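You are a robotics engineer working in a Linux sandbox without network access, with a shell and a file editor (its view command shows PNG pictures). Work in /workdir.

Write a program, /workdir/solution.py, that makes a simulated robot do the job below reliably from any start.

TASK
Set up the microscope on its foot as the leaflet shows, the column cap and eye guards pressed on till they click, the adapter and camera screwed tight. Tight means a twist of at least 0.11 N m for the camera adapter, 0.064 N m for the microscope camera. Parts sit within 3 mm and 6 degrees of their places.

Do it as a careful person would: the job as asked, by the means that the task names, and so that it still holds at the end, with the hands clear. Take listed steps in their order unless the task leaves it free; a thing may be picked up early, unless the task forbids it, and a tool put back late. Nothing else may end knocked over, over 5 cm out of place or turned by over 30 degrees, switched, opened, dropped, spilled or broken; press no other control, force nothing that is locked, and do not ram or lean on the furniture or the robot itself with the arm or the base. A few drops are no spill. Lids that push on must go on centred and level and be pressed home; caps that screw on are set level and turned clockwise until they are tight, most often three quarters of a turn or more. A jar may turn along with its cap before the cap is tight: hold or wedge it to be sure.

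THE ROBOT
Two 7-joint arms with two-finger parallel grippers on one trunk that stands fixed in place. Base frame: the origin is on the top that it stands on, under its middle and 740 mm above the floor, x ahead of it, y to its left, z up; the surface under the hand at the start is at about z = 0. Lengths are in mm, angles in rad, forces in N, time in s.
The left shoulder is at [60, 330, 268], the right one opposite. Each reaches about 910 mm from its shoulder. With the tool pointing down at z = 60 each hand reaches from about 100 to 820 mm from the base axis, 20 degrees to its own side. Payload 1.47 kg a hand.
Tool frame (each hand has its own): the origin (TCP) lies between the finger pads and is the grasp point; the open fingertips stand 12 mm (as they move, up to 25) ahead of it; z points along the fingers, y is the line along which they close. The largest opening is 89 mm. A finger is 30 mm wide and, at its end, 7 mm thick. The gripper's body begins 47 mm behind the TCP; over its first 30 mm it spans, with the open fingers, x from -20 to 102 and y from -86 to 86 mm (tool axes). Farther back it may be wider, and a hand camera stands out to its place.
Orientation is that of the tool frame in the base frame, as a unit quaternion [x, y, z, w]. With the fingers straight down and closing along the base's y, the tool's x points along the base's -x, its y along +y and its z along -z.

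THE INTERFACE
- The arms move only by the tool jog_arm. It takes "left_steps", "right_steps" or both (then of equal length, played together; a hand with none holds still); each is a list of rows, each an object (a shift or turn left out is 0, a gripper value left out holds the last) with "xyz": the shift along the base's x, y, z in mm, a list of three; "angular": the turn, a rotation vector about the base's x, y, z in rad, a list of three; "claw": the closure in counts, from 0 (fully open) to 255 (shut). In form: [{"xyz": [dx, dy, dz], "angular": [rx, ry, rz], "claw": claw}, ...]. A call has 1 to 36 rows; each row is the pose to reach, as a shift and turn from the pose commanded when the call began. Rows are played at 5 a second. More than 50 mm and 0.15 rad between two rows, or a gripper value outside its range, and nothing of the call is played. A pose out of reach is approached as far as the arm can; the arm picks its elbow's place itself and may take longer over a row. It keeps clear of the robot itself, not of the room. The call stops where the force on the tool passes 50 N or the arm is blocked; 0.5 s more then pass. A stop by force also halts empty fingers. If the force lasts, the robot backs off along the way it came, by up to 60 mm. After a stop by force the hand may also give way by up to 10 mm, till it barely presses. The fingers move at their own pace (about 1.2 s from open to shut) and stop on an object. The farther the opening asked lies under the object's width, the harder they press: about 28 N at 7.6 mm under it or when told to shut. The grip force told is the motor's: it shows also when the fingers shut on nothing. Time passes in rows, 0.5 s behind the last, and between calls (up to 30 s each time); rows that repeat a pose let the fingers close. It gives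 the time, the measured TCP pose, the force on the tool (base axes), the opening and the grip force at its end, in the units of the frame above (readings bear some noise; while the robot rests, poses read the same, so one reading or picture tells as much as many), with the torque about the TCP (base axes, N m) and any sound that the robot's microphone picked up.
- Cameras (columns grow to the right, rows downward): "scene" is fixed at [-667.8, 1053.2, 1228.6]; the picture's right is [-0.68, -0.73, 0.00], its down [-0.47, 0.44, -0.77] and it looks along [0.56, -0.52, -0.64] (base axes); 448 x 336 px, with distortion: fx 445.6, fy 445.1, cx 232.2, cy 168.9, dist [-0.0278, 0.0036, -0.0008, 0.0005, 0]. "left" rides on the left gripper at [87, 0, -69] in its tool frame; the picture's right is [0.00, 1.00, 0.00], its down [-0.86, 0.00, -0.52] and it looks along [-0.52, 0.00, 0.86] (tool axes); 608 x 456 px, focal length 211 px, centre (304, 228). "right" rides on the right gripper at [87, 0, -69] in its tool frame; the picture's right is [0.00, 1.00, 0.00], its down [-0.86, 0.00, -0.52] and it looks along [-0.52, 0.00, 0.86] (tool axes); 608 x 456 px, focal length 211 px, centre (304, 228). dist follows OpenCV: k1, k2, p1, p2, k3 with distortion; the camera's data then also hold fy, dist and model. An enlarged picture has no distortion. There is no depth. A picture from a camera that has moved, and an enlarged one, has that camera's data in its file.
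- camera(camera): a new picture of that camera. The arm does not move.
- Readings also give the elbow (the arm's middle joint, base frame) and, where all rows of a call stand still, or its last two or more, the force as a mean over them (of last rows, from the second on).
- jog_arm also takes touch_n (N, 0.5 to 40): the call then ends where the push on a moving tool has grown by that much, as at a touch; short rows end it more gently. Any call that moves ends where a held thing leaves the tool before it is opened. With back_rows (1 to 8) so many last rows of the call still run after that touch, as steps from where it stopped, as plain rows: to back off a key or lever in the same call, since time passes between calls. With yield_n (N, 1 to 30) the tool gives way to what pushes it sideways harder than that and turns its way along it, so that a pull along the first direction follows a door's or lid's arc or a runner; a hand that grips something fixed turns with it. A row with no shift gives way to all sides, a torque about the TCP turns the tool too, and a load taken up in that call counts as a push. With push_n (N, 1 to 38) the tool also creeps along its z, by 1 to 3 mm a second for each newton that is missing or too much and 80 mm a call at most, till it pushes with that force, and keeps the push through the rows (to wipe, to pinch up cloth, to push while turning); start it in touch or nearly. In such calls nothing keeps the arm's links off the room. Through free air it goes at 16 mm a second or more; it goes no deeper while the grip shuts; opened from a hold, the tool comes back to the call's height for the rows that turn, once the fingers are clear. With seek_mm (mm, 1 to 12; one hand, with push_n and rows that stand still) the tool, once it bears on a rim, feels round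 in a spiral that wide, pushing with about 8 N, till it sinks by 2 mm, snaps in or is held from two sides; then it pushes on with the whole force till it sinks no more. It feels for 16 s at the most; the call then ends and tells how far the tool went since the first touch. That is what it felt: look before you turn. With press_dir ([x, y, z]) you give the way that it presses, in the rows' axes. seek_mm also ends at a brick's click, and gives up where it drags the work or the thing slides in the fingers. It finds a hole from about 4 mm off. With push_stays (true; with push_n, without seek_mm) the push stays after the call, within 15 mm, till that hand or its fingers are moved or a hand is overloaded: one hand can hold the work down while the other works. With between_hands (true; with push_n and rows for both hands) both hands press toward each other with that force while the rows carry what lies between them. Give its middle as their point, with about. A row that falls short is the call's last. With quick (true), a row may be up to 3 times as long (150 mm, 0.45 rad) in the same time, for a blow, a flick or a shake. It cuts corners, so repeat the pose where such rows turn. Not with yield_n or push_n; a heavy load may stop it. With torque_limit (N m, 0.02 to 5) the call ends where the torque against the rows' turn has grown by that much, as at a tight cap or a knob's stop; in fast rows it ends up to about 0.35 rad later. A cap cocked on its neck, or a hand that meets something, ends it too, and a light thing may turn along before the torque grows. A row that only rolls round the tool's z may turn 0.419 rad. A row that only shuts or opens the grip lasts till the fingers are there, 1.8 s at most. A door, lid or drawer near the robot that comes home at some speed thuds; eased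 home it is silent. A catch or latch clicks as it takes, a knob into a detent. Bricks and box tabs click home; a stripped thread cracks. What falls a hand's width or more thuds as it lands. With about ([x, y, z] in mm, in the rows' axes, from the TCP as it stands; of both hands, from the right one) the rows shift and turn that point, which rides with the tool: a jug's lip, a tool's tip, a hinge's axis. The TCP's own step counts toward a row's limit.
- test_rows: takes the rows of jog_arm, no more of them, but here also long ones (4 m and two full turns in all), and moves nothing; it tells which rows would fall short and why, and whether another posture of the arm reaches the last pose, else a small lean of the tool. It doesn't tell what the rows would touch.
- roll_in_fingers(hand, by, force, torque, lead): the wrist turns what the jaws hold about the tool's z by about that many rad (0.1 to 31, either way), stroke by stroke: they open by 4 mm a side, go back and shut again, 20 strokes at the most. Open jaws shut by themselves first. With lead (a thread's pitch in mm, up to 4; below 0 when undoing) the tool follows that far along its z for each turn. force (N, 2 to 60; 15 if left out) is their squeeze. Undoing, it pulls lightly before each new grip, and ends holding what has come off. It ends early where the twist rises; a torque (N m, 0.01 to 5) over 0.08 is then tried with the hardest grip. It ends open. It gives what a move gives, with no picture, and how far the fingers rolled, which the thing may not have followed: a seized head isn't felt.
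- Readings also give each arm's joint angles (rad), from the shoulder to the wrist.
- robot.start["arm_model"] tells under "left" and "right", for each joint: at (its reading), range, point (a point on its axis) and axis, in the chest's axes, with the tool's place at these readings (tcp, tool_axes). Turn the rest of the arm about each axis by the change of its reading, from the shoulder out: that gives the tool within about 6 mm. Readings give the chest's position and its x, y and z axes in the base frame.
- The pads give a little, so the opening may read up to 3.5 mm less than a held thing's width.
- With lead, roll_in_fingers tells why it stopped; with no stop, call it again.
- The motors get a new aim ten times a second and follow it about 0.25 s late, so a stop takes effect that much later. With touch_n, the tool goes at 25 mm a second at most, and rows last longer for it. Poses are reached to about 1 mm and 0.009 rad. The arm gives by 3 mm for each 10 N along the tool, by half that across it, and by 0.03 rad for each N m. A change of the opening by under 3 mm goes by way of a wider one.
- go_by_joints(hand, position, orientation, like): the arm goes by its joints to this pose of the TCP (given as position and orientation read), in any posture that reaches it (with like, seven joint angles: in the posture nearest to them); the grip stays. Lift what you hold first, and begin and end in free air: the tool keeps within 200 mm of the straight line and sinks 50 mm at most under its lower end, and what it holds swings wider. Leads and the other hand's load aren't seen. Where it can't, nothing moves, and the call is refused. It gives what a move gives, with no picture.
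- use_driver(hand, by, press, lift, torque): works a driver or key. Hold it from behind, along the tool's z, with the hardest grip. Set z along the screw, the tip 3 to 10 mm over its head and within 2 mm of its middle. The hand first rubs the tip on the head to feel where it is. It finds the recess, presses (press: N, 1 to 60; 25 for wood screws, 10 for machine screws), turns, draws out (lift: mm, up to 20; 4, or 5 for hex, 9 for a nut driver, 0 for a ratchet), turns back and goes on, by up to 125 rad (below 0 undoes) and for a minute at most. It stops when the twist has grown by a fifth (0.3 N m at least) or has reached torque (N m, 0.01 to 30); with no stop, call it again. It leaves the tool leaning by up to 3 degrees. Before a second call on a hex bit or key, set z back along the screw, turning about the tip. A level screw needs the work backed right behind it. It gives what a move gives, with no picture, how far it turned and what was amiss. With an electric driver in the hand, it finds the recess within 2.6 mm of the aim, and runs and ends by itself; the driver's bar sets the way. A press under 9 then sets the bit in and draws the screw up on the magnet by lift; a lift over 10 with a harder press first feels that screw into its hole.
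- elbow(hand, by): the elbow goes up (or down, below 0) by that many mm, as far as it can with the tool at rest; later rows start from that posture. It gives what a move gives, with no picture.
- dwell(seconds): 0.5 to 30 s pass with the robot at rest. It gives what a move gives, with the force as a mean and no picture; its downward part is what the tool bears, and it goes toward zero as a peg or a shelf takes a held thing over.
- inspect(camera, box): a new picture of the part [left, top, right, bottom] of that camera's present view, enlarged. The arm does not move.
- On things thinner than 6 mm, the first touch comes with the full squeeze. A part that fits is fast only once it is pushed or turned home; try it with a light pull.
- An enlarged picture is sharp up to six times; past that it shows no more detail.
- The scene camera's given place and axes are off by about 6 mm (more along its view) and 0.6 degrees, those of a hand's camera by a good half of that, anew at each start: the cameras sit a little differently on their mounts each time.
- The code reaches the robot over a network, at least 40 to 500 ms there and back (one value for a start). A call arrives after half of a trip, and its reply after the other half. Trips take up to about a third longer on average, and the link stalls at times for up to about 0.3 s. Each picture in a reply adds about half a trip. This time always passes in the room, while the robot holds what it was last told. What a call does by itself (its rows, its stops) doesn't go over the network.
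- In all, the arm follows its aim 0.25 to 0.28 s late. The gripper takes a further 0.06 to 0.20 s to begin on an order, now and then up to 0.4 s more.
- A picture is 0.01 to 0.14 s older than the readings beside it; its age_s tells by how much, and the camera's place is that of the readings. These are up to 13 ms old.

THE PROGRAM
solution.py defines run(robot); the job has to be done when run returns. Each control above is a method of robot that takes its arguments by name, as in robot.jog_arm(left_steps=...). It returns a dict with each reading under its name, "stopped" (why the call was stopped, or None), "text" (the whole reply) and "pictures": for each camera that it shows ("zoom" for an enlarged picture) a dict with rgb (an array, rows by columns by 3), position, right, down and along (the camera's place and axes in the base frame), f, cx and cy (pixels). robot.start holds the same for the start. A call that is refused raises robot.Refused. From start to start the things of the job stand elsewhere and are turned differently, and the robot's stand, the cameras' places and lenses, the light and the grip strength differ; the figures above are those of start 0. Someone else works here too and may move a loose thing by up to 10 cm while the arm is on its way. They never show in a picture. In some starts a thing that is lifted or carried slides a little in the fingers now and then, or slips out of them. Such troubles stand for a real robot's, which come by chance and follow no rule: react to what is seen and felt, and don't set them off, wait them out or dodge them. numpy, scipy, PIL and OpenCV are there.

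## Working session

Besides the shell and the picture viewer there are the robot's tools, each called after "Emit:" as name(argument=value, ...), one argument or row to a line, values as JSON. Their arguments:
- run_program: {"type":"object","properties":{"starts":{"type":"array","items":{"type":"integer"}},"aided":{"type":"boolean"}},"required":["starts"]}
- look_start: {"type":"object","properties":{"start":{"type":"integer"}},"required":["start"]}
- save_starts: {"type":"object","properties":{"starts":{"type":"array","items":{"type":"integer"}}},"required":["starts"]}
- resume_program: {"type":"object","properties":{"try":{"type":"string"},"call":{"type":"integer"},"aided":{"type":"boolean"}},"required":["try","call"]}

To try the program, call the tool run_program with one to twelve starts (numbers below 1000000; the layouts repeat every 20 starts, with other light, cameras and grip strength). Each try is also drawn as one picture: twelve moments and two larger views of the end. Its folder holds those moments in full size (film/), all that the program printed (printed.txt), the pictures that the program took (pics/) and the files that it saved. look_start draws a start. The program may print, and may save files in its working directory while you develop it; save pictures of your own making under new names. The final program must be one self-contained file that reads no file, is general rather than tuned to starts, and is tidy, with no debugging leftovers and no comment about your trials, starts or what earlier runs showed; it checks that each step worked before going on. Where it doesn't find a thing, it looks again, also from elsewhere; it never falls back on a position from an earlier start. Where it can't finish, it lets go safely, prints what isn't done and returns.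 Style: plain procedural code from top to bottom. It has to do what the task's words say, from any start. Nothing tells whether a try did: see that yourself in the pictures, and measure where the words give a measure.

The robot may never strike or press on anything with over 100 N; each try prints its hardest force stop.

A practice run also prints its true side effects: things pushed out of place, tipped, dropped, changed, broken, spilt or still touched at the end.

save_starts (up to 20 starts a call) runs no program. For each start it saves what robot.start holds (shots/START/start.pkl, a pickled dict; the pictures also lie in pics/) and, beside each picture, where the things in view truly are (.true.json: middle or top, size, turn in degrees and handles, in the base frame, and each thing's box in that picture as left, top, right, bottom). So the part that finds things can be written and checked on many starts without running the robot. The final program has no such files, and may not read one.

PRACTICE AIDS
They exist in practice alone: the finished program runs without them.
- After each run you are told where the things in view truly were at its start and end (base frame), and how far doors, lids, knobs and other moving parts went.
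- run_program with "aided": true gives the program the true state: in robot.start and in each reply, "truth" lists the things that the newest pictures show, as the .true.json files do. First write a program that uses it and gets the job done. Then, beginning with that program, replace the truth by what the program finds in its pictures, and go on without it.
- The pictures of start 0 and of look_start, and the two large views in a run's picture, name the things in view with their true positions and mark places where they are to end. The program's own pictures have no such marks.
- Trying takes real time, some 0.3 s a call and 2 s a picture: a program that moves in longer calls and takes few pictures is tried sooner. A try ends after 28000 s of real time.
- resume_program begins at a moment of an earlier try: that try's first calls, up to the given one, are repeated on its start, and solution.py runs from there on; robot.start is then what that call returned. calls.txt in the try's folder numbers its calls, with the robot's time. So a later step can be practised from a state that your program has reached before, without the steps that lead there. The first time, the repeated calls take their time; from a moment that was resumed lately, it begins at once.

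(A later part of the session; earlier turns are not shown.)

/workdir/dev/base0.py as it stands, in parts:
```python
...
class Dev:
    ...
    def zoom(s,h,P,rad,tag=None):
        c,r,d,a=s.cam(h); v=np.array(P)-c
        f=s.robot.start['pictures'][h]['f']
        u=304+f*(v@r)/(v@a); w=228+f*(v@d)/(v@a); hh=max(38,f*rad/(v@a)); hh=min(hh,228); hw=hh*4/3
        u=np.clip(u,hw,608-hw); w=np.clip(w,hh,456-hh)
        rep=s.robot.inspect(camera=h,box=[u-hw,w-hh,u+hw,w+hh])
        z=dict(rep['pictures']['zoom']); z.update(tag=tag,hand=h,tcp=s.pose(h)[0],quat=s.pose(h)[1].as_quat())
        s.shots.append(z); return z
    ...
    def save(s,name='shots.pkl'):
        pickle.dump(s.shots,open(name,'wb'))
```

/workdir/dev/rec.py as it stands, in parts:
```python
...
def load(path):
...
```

View /workdir/v/ends_034.png

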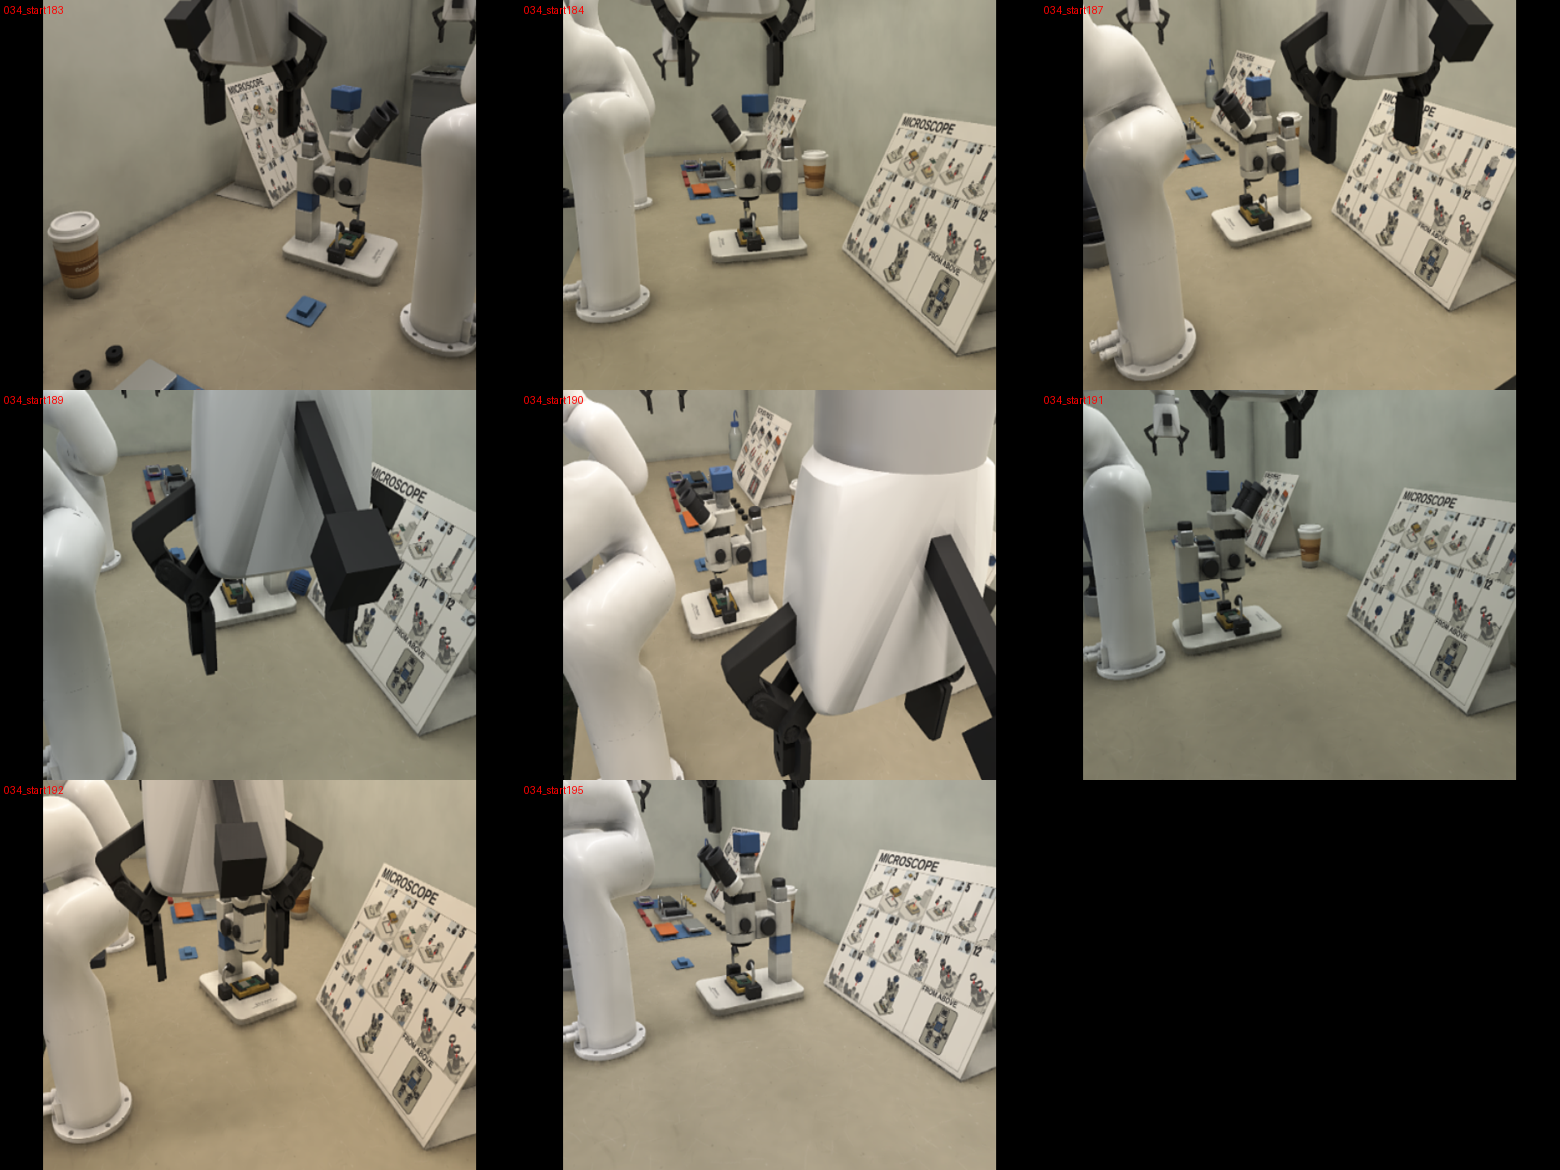

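```bash
cd /workdir; head -30 runs/034_start183/calls.txt; wc -l runs/03[2-4]_start*/calls.txt
```

```text
1 3.5 s jog_arm
2 3.8 s inspect
3 8.8 s jog_arm
4 13.6 s jog_arm
5 13.9 s inspect
6 17.5 s jog_arm
7 17.8 s inspect
8 22.8 s jog_arm
9 25.0 s jog_arm
10 25.4 s inspect
11 28.6 s jog_arm
12 28.9 s inspect
13 33.9 s jog_arm
14 36.0 s jog_arm
15 39.4 s jog_arm
16 39.8 s inspect
17 44.8 s jog_arm
18 47.0 s jog_arm
19 47.4 s inspect
20 50.5 s jog_arm
21 50.8 s inspect
22 53.1 s test_rows
23 58.2 s jog_arm
24 60.9 s jog_arm
25 61.9 s jog_arm
26 62.2 s inspect
27 62.8 s test_rows
28 67.7 s jog_arm
29 70.5 s jog_arm
30 71.6 s jog_arm
   521 runs/032_start161/calls.txt
   570 runs/032_start166/calls.txt
   578 runs/032_start168/calls.txt
   505 runs/032_start173/calls.txt
   529 runs/032_start174/calls.txt
   618 runs/032_start176/calls.txt
   508 runs/033_start162/calls.txt
   502 runs/033_start165/calls.txt
   637 runs/033_start177/calls.txt
   551 runs/033_start178/calls.txt
   479 runs/033_start179/calls.txt
   572 runs/033_start180/calls.txt
   561 runs/034_start183/calls.txt
   630 runs/034_start184/calls.txt
   523 runs/034_start187/calls.txt
   605 runs/034_start189/calls.txt
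   487 runs/034_start190/calls.txt
   557 runs/034_start191/calls.txt
   575 runs/034_start192/calls.txt
   677 runs/034_start195/calls.txt
 11185 total
```

```bash
cd /workdir && ls -lt dev | head -20; cat dev/hook.py; cat src/20_parts.py
```

```text
total 976
-rw-r--r-- 1 agent agent    246 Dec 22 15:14 x_189.py
-rw-r--r-- 1 agent agent    589 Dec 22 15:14 f189d.py
-rw-r--r-- 1 agent agent    558 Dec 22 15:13 g.py
-rw-r--r-- 1 agent agent 188751 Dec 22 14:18 state189.pkl
-rw-r--r-- 1 agent agent   1197 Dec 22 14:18 f189c.py
-rw-r--r-- 1 agent agent    157 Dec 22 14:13 mc_new.txt
-rw-r--r-- 1 agent agent   2388 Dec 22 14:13 mc_new.log
-rw-r--r-- 1 agent agent   1727 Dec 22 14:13 mc_old.log
-rw-r--r-- 1 agent agent      0 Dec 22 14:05 mc_old.txt
-rw-r--r-- 1 agent agent     23 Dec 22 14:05 old_core.py
-rw-r--r-- 1 agent agent   2398 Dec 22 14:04 mc.py
-rw-r--r-- 1 agent agent   1053 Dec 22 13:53 f189b.py
-rw-r--r-- 1 agent agent    256 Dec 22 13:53 cam189.npy
-rw-r--r-- 1 agent agent   1132 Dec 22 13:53 f189.py
drwxr-xr-x 2 agent agent  12288 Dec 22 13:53 keep189
-rw-r--r-- 1 agent agent    591 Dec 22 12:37 ends.py
-rw-r--r-- 1 agent agent 100538 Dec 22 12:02 final_v8.py
drwxr-xr-x 2 agent agent   4096 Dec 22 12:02 src_v8
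drwxr-xr-x 2 agent agent   4096 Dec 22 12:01 src_v7

# ---- dev hook
import warnings as _w; _w.filterwarnings("ignore", "Gimbal")
import pickle as _pk, time as _tm, traceback as _tb, resource as _rs
class _Rec:
    def __init__(s, robot):
        s._r = robot; s.start = robot.start; s.Refused = robot.Refused; s.n = 0
        s.f = open('calls.pkl', 'wb'); _pk.dump(('start', {}, s._pack(robot.start)), s.f)
    def _pack(s, r):
        r = dict(r)
        if r.get('pictures'):
            r['pictures'] = {k: {**p, 'rgb': cv2.imencode('.png', p['rgb'])[1]} for k, p in r['pictures'].items()}
        return r
    def __getattr__(s, name):
        def call(**k):
            s.n += 1
            try: r = getattr(s._r, name)(**k)
            except s.Refused as e:
                _pk.dump((name, k, ('refused', str(e))), s.f); s.f.flush(); note('REFUSED', name, e); raise
            _pk.dump((name, k, s._pack(r)), s.f); s.f.flush()
            return r
        return call
_log = []; _rec = []
def note(*a):
    def f(x):
        if isinstance(x, np.ndarray) and x.shape == (4, 4):
            return str(np.round(x[:3, 3], 1).tolist()) + str(np.round(Rotation.from_matrix(x[:3, :3]).as_euler('ZYX', degrees=True), 1).tolist())
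        if isinstance(x, (np.ndarray, float, np.floating)): return str(np.round(np.asarray(x, float), 2).tolist())
        if isinstance(x, (tuple, list)): return '(' + ' '.join(map(f, x)) + ')'
        return str(x)
    _log[0].write('%d t%.0f ' % (_rec[0].n if _rec else 0, readings.get('time', 0)) + ' '.join(map(f, a)) + '\n'); _log[0].flush()
def said():
    return ' | '.join(l for l in readings['text'].split('\n') if not l.startswith(('time', 'left', 'right', 'chest')))[:300]
_run = run
def run(robot):
    _log[:] = [open('log.txt', 'w')]; _rec[:] = [_Rec(robot)]; t = _tm.time(); c = _tm.process_time()
    try: _run(_rec[0])
    except Exception: note(_tb.format_exc()); print(_tb.format_exc()[-600:])
    note('END real %.0f cpu %.0f rss %d' % (_tm.time() - t, _tm.process_time() - c, _rs.getrusage(0).ru_maxrss // 1024))
import copy as _cp, os as _os
_do_step = do_step
def where(hand, thing, step):
    seat = seat_of(step)
    return carry(inv(seat), (measured(hand) @ thing['held'])[:3, 3]), np.array(readings[hand + '_ft_force']) @ seat[:3, :3], np.array(readings[hand + '_wrist_torque']) @ seat[:3, :3], readings[hand + '_finger_gap'], said()
def do_step(robot, step):
    if step is not STEPS[len(built) - 1]: return True
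    _pk.dump(dict(things=things, built=built, room=room, mounts=mounts, table_tints=table_tints,
                  f={h: robot.start['pictures'][h]['f'] for h in HANDS}), open('state_%d.pkl' % robot.n, 'wb'))
    note('STEP', len(built), step['kind'], _tm.strftime('%H:%M:%S'), 'cpu %.0f rss %d' % (_tm.process_time(), _rs.getrusage(0).ru_maxrss // 1024))
    ok = _do_step(robot, step)
    return ok and len(built) < globals().get('STOP', 99)
if globals().get('STATE'):
    def get_to_know(robot):
        s = _pk.load(open(STATE, 'rb'))
        things[:] = s['things']; built[:] = s['built']; room.update(s['room']); mounts.update(s['mounts']); table_tints.update(s['table_tints'])
        robot.start['pictures'] = {h: {'f': s['f'][h]} for h in HANDS}
        return True


# ------------------------------------------------------------------ shapes

def outline(w, d, r, z):
    """36 points round a rectangle with rounded corners."""
    angle = (np.arange(4)[:, None] + np.linspace(0, 1, 9)) * np.pi / 2
    r = np.clip(r, 0.05, min(w, d) / 2 - 1e-3)
    x = np.array([[1], [-1], [-1], [1]]) * (w / 2 - r) + r * np.cos(angle)
    y = np.array([[1], [1], [-1], [-1]]) * (d / 2 - r) + r * np.sin(angle)
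    return np.stack([x.ravel(), y.ravel(), np.full(36, float(z))], 1)


def block(shade, w, d, r, z0, z1, top=0., bottom=0., hole=None, at=np.eye(4)):
    """A rounded prism with bevels at its top and bottom, and points along its facets' edges.

    hole is (width, depth, corner radius, lead-in), open at the top.
    """
    rings = [(w - 2 * bottom, d - 2 * bottom, r - bottom, z0)] if bottom else []
    rings += [(w, d, r, z0 + bottom), (w, d, r, z1 - top)]
    if top:
        rings.append((w - 2 * top, d - 2 * top, r - top, z1))
    hull = np.concatenate([outline(*ring)[::2] for ring in rings])
    if hole:
        hw, hd, hr, lead = hole
        rings += [(hw + 2 * lead, hd + 2 * lead, hr + lead, z1), (hw, hd, hr, z1 - lead), (hw, hd, hr, z0)]
    vertices = np.array([outline(*ring) for ring in rings])
    along, up = np.roll(vertices, -1, 1) - vertices, vertices[1:] - vertices[:-1]
    sides = unit(np.cross(along[:-1] + along[1:], up))
    flat = np.broadcast_to([0., 0., 1.], (1, 36, 3))
    facets = np.concatenate([-flat, sides, flat])
    start, step, one, other = (np.concatenate(pair).reshape(-1, 3) for pair in (
        (vertices, vertices[:-1]), (along, up), (facets[:-1], sides), (facets[1:], np.roll(sides, 1, 1))))
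    counts = (norm(step) / 2 + np.arange(len(step)) * 0.618 % 1).astype(int) * (norm(step) > 0.1)
    k = np.repeat(np.arange(len(step)), counts)
    share = (np.concatenate([np.arange(count) for count in counts]) + 0.5) / counts[k]
    points, turn = start[k] + share[:, None] * step[k], at[:3, :3].T
    ring = np.concatenate([np.arange(len(rings)), np.arange(1, len(rings))]).repeat(36)[k]
    return {'shade': shade, 'into': inv(at), 'size': (w, d, r, z0, z1), 'bevel': max(top, bottom), 'hole': hole,
            'hull': carry(at, hull), 'points': carry(at, points), 'tangents': unit(step[k]) @ turn,
            'facets': (one[k] @ turn, other[k] @ turn), 'in hole': (ring == len(rings) - 1) & bool(hole)}


def disc(shade, d, z0, z1, top=0., bottom=0., bore=None, at=np.eye(4)):
    """A round block; bore is (diameter, lead-in)."""
    return block(shade, d, d, d / 2, z0, z1, top, bottom, bore and (bore[0], bore[0], bore[0] / 2, bore[1]), at)


def rod(shade, d, start, end, top=0.):
    """A round block from one point to another."""
    along = np.subtract(end, start)
    return disc(shade, d, 0, norm(along), top, at=frame(*start) @ turning(UP, along))


def corner_distance(a, b):
    """Signed distance to a square corner, from those to its two faces."""
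    return np.sqrt(np.maximum(a, 0) ** 2 + np.maximum(b, 0) ** 2) + np.minimum(np.maximum(a, b), 0)


def distance_to(shape, points):
    """Signed distance from points to a shape's blocks, their holes filled."""
    nearest = np.inf
    for solid in shape:
        w, d, r, z0, z1 = solid['size']
        local = carry(solid['into'], points)
        x, y, end = (np.abs(local[..., k] - centre) - half
                     for k, centre, half in ((0, 0, w / 2 - r), (1, 0, d / 2 - r), (2, (z0 + z1) / 2, (z1 - z0) / 2)))
        nearest = np.minimum(nearest, corner_distance(corner_distance(x, y) - r, end))
    return nearest


# The parts, each upright with its origin under the feature that it is fitted by.
BOTH = (1, -1)
TUBES = [frame(side * 31, -41, 60.4, roll=35) for side in BOTH]
SHAPES = {
    'foot': [block('white', 164, 220, 20, 0, 18, 2),
             block('white', 53, 43, 6, 18, 78, hole=(36.6, 26.6, 0.3, 2), at=frame(y=80)),
             block('black', 90, 64, 3, 18, 20, hole=(81, 55, 0.3, 0.5), at=frame(y=-15))]
    + [block('metal', 8, 14, 1, 18, 31.3, 1, at=frame(side * 64, -15)) for side in BOTH],
    'clamp': [block('yellow', 80, 54, 3, 0, 12.5, 1, 1)]
    + [block('black', 10, 42.5, 1, 12.5, 15, at=frame(side * 31.4)) for side in BOTH]
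    + [block('black', 10, 6, 1, 12.5, 15, at=frame(i * 23.2, j * 18.4)) for i in BOTH for j in BOTH],
    'board': [block('green', 52, 30, 1.5, 0, 1.6), block('metal', 19, 24, 0.3, 1.6, 3, at=frame(-13.5)),
              block('black', 12, 12, 0.2, 1.6, 2.6, at=frame(9))],
    'lamp': [block('black', 25.4, 31.4, 5, 0, 23, 1.5), rod('metal', 6.2, (0, 0, 23), (-3.9, 0, 43)),
             rod('metal', 6.2, (-3.9, 0, 43), (-0.9, 0, 57.2)), rod('metal', 6.2, (-0.9, 0, 57.2), (8.3, 0, 62.7)),
             rod('black', 15, (8.3, 0, 62.7), (22.5, 0, 51.6))],
    'column': [block('steel', 36, 26, 2, 0, 184, 1.5, 1.5), disc('metal', 14, 184, 194, 1.5),
               block('black', 5, 26.4, 0.2, 20, 170)],
    'sleeve': [block('blue', 46.8, 36.8, 4.3, 0, 36, hole=(36.8, 26.8, 0.3, 1.6))],
    'bracket': [block('white', 50.8, 40.4, 5, 0, 64, hole=(36.8, 26.6, 0.3, 0.1)),
                block('white', 44.3, 44.6, 3, 0, 44, 2, at=frame(y=-44)),
                disc('white', 65.8, 0, 14.2, bore=(48, 2), at=frame(y=-95))]
    + [rod('black', 34.5, (side * 22, -42, 24), (side * 37.7, -42, 24), 2) for side in BOTH],
    'cap': [disc('black', 30, 0, 14, 2.7), disc('black', 14.4, -0.05, 0)],
    'zoom': [block('white', 54, 56, 7, 26.7, 83, 1.5, 1), disc('black', 46.6, 0, 26.7),
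             block('metal', 32, 24, 2, 83, 96, 1.8)]
    + [rod('black', 24, (side * 27, 0, 42.4), (side * 37, 0, 42.4), 1.5) for side in BOTH],
    'head': [block('black', 53.8, 55.6, 3, 0, 15.3), block('white', 54, 72, 7, 15.3, 47.8, 3.9, 2, at=frame(y=8.3)),
             disc('metal', 22, 47.8, 55, 1.5, at=frame(y=22.4)), disc('black', 15.7, 55, 55.2, at=frame(y=22.4))]
    + [disc('black', 31.9, -22.9, 0, bore=(23.6, 1.5), at=tube) for tube in TUBES]
    + [disc('white', 38, -44, -22.9, 2.8, 3, at=tube) for tube in TUBES],
    'eyepiece': [disc('metal', 23, 0, 20, 0, 0.8), disc('black', 30.2, 20, 44, 0.8, 0.8),
                 disc('black', 26, 44, 49, 1.5), disc('lens', 17.6, 49, 49.2)],
    'guard': [disc('black', 35, 0, 14, bore=(26.6, 2.2))],
    'adapter': [disc('metal', 32, 0, 30, 1.5), disc('black', 23.8, 30, 34.5, 1), disc('metal', 22.4, -0.05, 0)],
    'camera': [disc('black', 34, 0, 8, bore=(24.4, 0.1)), block('blue', 46, 46, 5, 8, 40, 1.5, 1.5)],
}

# How many turns about its axis leave a part looking the same.
SYMMETRY = {'foot': 1, 'clamp': 2, 'board': 1, 'lamp': 1, 'column': 2, 'sleeve': 2, 'bracket': 1, 'cap': 24,
            'zoom': 2, 'head': 1, 'eyepiece': 24, 'guard': 24, 'adapter': 24, 'camera': 4}

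REVERSIBLE = ('sleeve', 'guard')      # the same at both ends
ALIKE = ('cap', 'guard')              # hard to tell apart from afar
```

```bash
cd /workdir && ls runs/034_start184/pics | head -8; ls runs/034_start184/pics | wc -l; cat runs/034_start184/pics/$(ls runs/034_start184/pics | grep json | tail -1); cat > dev/wide.py <<'E'
import glob, json, sys, os
for r in sorted(sum((glob.glob('/workdir/runs/%s_start*' % a) for a in sys.argv[1:]), [])):
    js = sorted(glob.glob(r + '/pics/*zoom*.json'))
    fs = [json.load(open(j)) for j in js]
    wide = [os.path.basename(j)[:3] for j, d in zip(js, fs) if d['f'] < 225]
    print(os.path.basename(r), len(js), wide[8:])
E
python dev/wide.py 032 033 034; df -h /workdir | tail -1; nproc; free -g | head -2
```

```text
000_left.json
000_left.png
000_right.json
000_right.png
000_scene.json
000_scene.png
004_zoom.json
004_zoom.png
206
{"position": [313.3, -174.0, 440.0], "right": [-0.5012, 0.8653, 0.0006], "down": [0.739, 0.4276, 0.5207], "along": [0.4504, 0.2615, -0.8537], "f": 611.0, "cx": 291.3, "cy": 342.4, "age_s": 0.019}032_start161 69 []
032_start166 75 ['099']
032_start168 73 []
032_start173 69 []
032_start174 73 ['118']
032_start176 89 ['094', '120', '170', '219']
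033_start162 67 []
033_start165 67 []
033_start177 90 ['238', '253', '297', '530']
033_start178 72 ['095']
033_start179 65 []
033_start180 76 ['142']
034_start183 81 ['105']
034_start184 100 ['468', '487', '504', '522', '541']
034_start187 72 ['100']
034_start189 99 ['280', '565', '585', '590', '602', '607', '614', '619', '631', '642', '653']
034_start190 67 []
034_start191 68 []
034_start192 75 []
034_start195 84 ['341', '409']
/dev/vda        252G  4.3G   77G   6% /
2
               total        used        free      shared  buff/cache   available
Mem:               3           0           3           0           0           3
```

```bash
cd /workdir && cat > dev/pp.py <<'E'
import sys, glob, os
from PIL import Image, ImageDraw
# pp.py out run lo hi [run lo hi ...]
items = []
a = sys.argv[2:]
for run, lo, hi in zip(a[::3], a[1::3], a[2::3]):
    for f in sorted(glob.glob('/workdir/runs/%s/pics/*zoom.png' % run)):
        if int(lo) <= int(os.path.basename(f)[:3]) <= int(hi): items.append((run, f))
W, H, C = 304, 228, 6
sheet = Image.new('RGB', (W * C, H * ((len(items) + C - 1) // C)))
for k, (run, f) in enumerate(items):
    im = Image.open(f).convert('RGB').resize((W, H))
    ImageDraw.Draw(im).text((4, 4), run[-3:] + ' ' + os.path.basename(f)[:3], fill='red')
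    sheet.paste(im, (k % C * W, k // C * H))
sheet.save('/workdir/v/%s.png' % sys.argv[1]); print(len(items))
E
python dev/pp.py s184 034_start184 455 560 034_start195 325 355 034_start195 395 420
```

```text
41
```

View /workdir/v/s184.png

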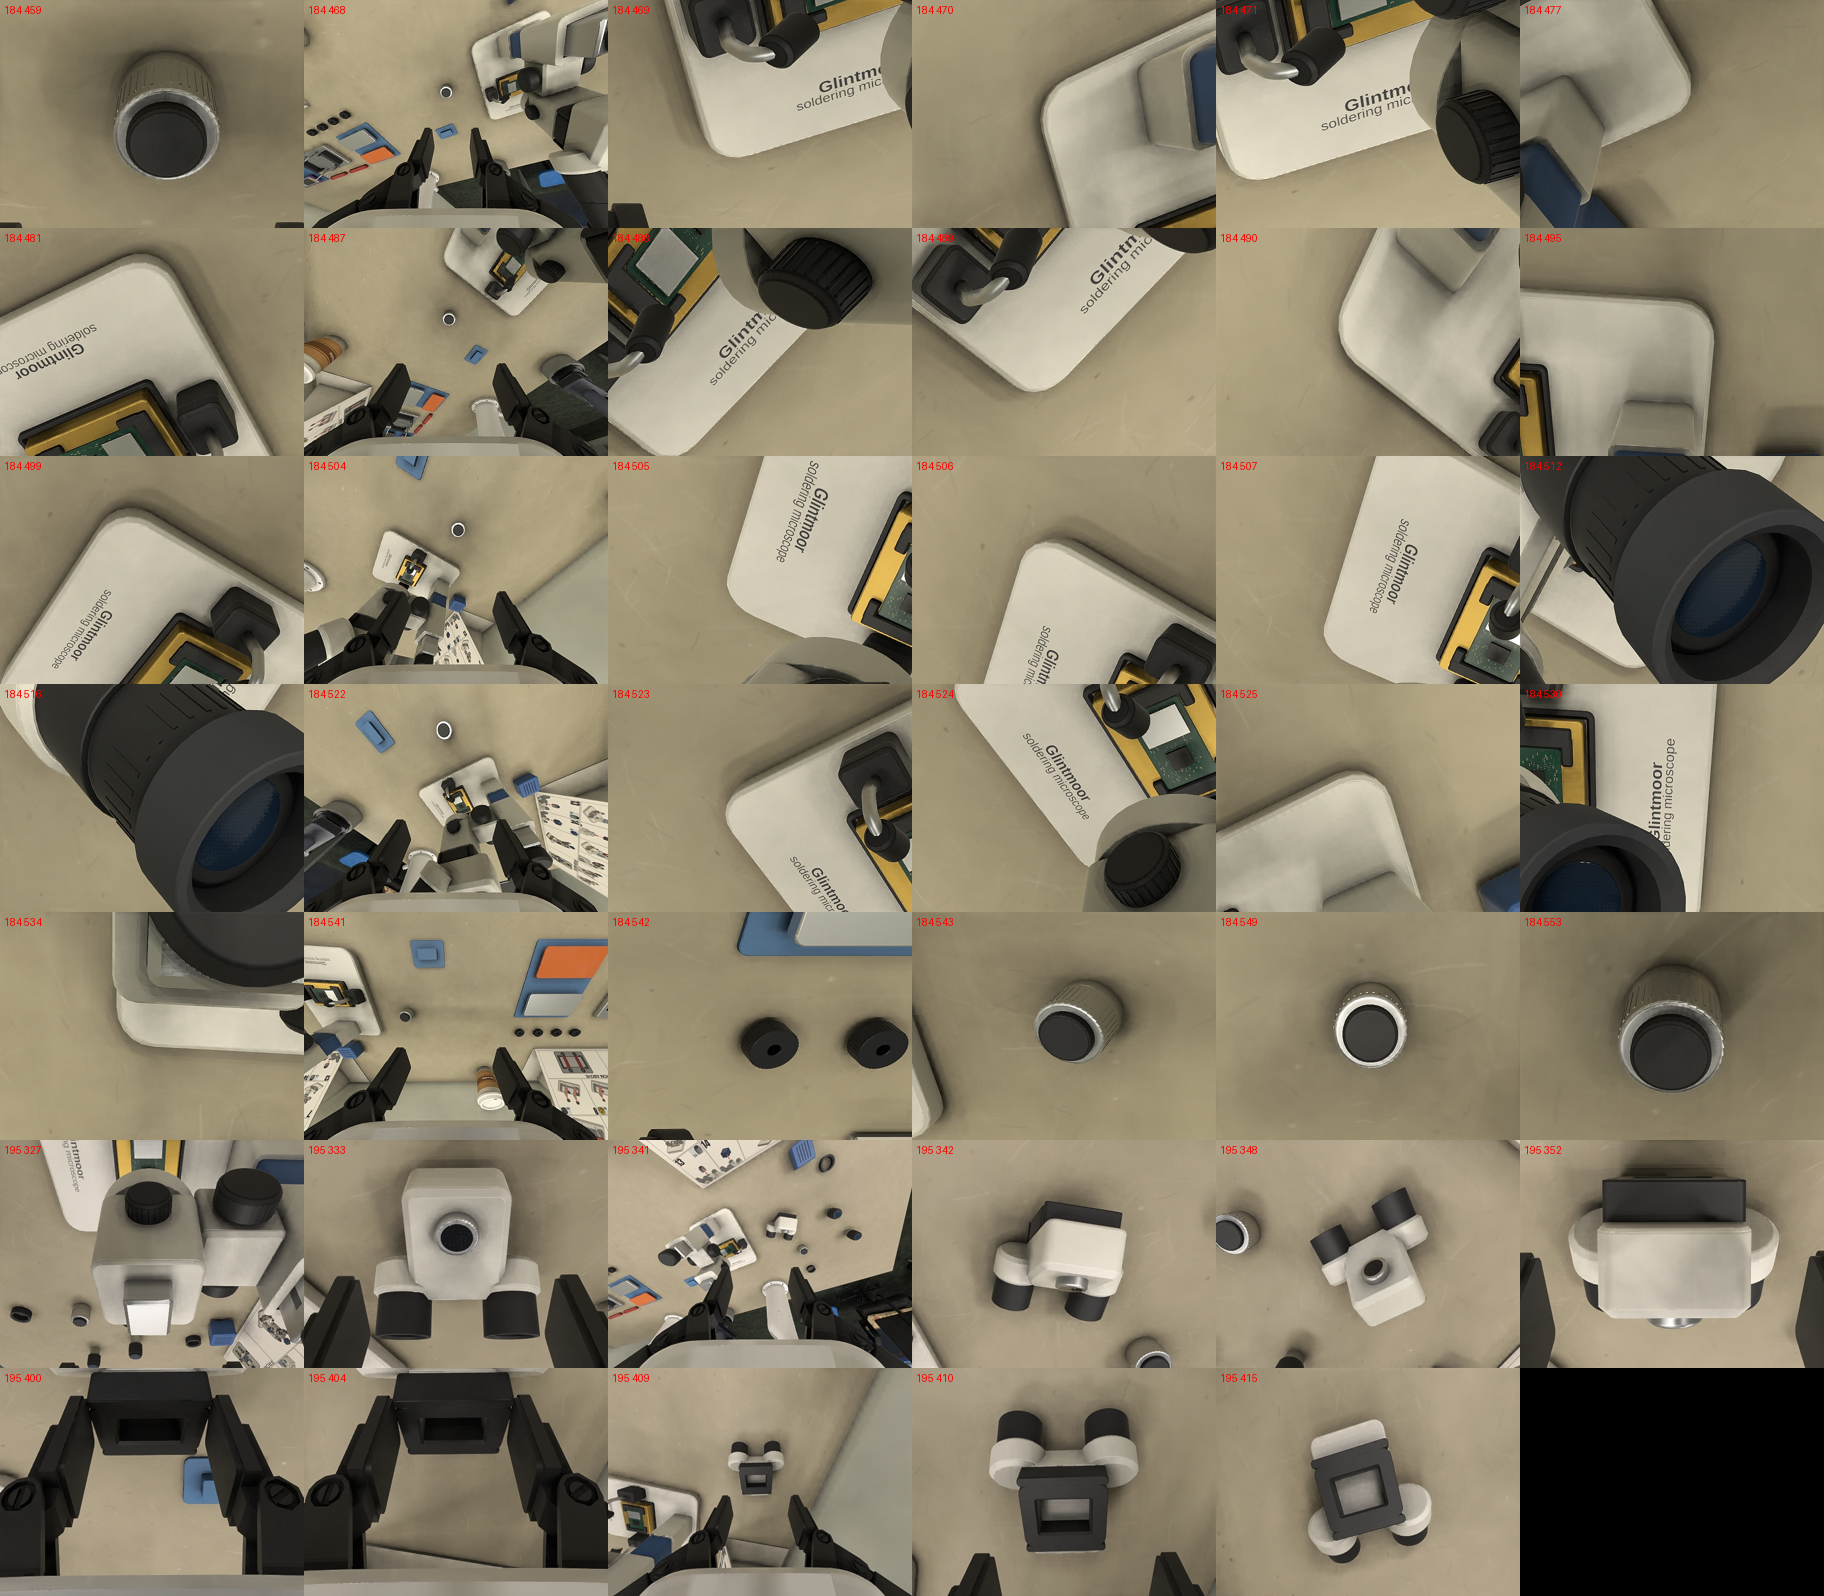

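```bash
cd /workdir && python dev/pp.py s166 032_start166 88 108 032_start174 105 125 033_start178 85 102 034_start183 93 112 034_start187 90 108; ls shots/0 shots/0/pics 2>/dev/null; cat shots/0/pics/*scene.true.json | head -c 2500
```

```text
19
shots/0:
pics
start.pkl

shots/0/pics:
000_left.json
000_left.png
000_left.true.json
000_right.json
000_right.png
000_right.true.json
000_scene.json
000_scene.png
000_scene.true.json
{"time_s": 0.0, "things": [{"name": "microscope foot", "centre": [370.0, 150.0, 39.0], "size": [164.0, 220.0, 78.0], "yaw": -90.0, "tilt": 0, "foot_top_z": [0.0, 78.0], "box": [190, 155, 228, 204]}, {"name": "board clamp", "centre": [391.0, 311.0, 8.0], "size": [80.0, 54.0, 15.0], "yaw": -48.0, "tilt": 0, "foot_top_z": [0.0, 15.0], "box": [177, 189, 194, 206]}, {"name": "practice board", "centre": [272.0, 405.0, 14.0], "size": [52.0, 30.0, 3.0], "yaw": -90.0, "tilt": 0, "foot_top_z": [12.0, 15.0], "box": [178, 218, 194, 230]}, {"name": "spot lamp", "centre": [237.0, 310.0, 34.0], "size": [40.0, 32.0, 69.0], "yaw": 9.0, "tilt": 0, "foot_top_z": [0.0, 69.0], "box": [207, 205, 218, 224]}, {"name": "spot lamp", "centre": [472.0, 434.0, 34.0], "size": [40.0, 32.0, 69.0], "yaw": 157.0, "tilt": 0, "foot_top_z": [0.0, 69.0], "box": [144, 190, 153, 204]}, {"name": "microscope column", "centre": [628.0, 376.0, 97.0], "size": [36.0, 26.0, 194.0], "yaw": 4.0, "tilt": 0, "foot_top_z": [0.0, 194.0], "box": [128, 139, 144, 180]}, {"name": "spacer sleeve", "centre": [379.0, 538.0, 18.0], "size": [47.0, 37.0, 36.0], "yaw": -127.0, "tilt": 0, "foot_top_z": [0.0, 36.0], "box": [132, 218, 146, 233]}, {"name": "focus bracket", "centre": [575.0, 251.0, 32.0], "size": [76.0, 148.0, 64.0], "yaw": 100.0, "tilt": 0, "foot_top_z": [0.0, 64.0], "box": [156, 159, 187, 180]},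 {"name": "zoom body", "centre": [153.0, 190.0, 48.0], "size": [74.0, 56.0, 96.0], "yaw": 173.0, "tilt": 0, "foot_top_z": [0.0, 97.0], "box": [256, 199, 261, 218]}, {"name": "prism head", "centre": [443.0, -68.0, 35.0], "size": [100.0, 98.0, 70.0], "yaw": 63.0, "tilt": 0, "foot_top_z": [0.0, 70.0], "box": [234, 136, 256, 156]}, {"name": "microscope eyepiece", "centre": [225.0, 5.0, 25.0], "size": [30.0, 30.0, 49.0], "yaw": -176.0, "tilt": 0, "foot_top_z": [0.0, 49.0]}, {"name": "microscope eyepiece", "centre": [452.0, -213.0, 25.0], "size": [30.0, 30.0, 49.0], "yaw": 121.0, "tilt": 0, "foot_top_z": [0.0, 49.0], "box": [263, 129, 271, 140]}, {"name": "column cap", "centre": [509.0, 363.0, 7.0], "size": [30.0, 30.0, 14.0], "yaw": -41.0, "tilt": 0, "foot_top_z": [0.0, 14.0], "box": [154, 185, 162, 192]}, {"name": "eye guard", "centre": [175.0, 74.0, 7.0], "size": [35.0, 35.0, 14.0], "yaw": 180.0, "tilt": 0, "foot_top_z": [0.0, 14.0], "box": [263, 193, 272, 202]}, {"name": "eye guard", "centre": [134.0, -257.0, 7.0], "size": [35.0, 35.0, 14.0], "yaw": -137.0, "tilt": 0, "foot_top_z": [0.0, 14.0], "box": [323, 162, 329,
```

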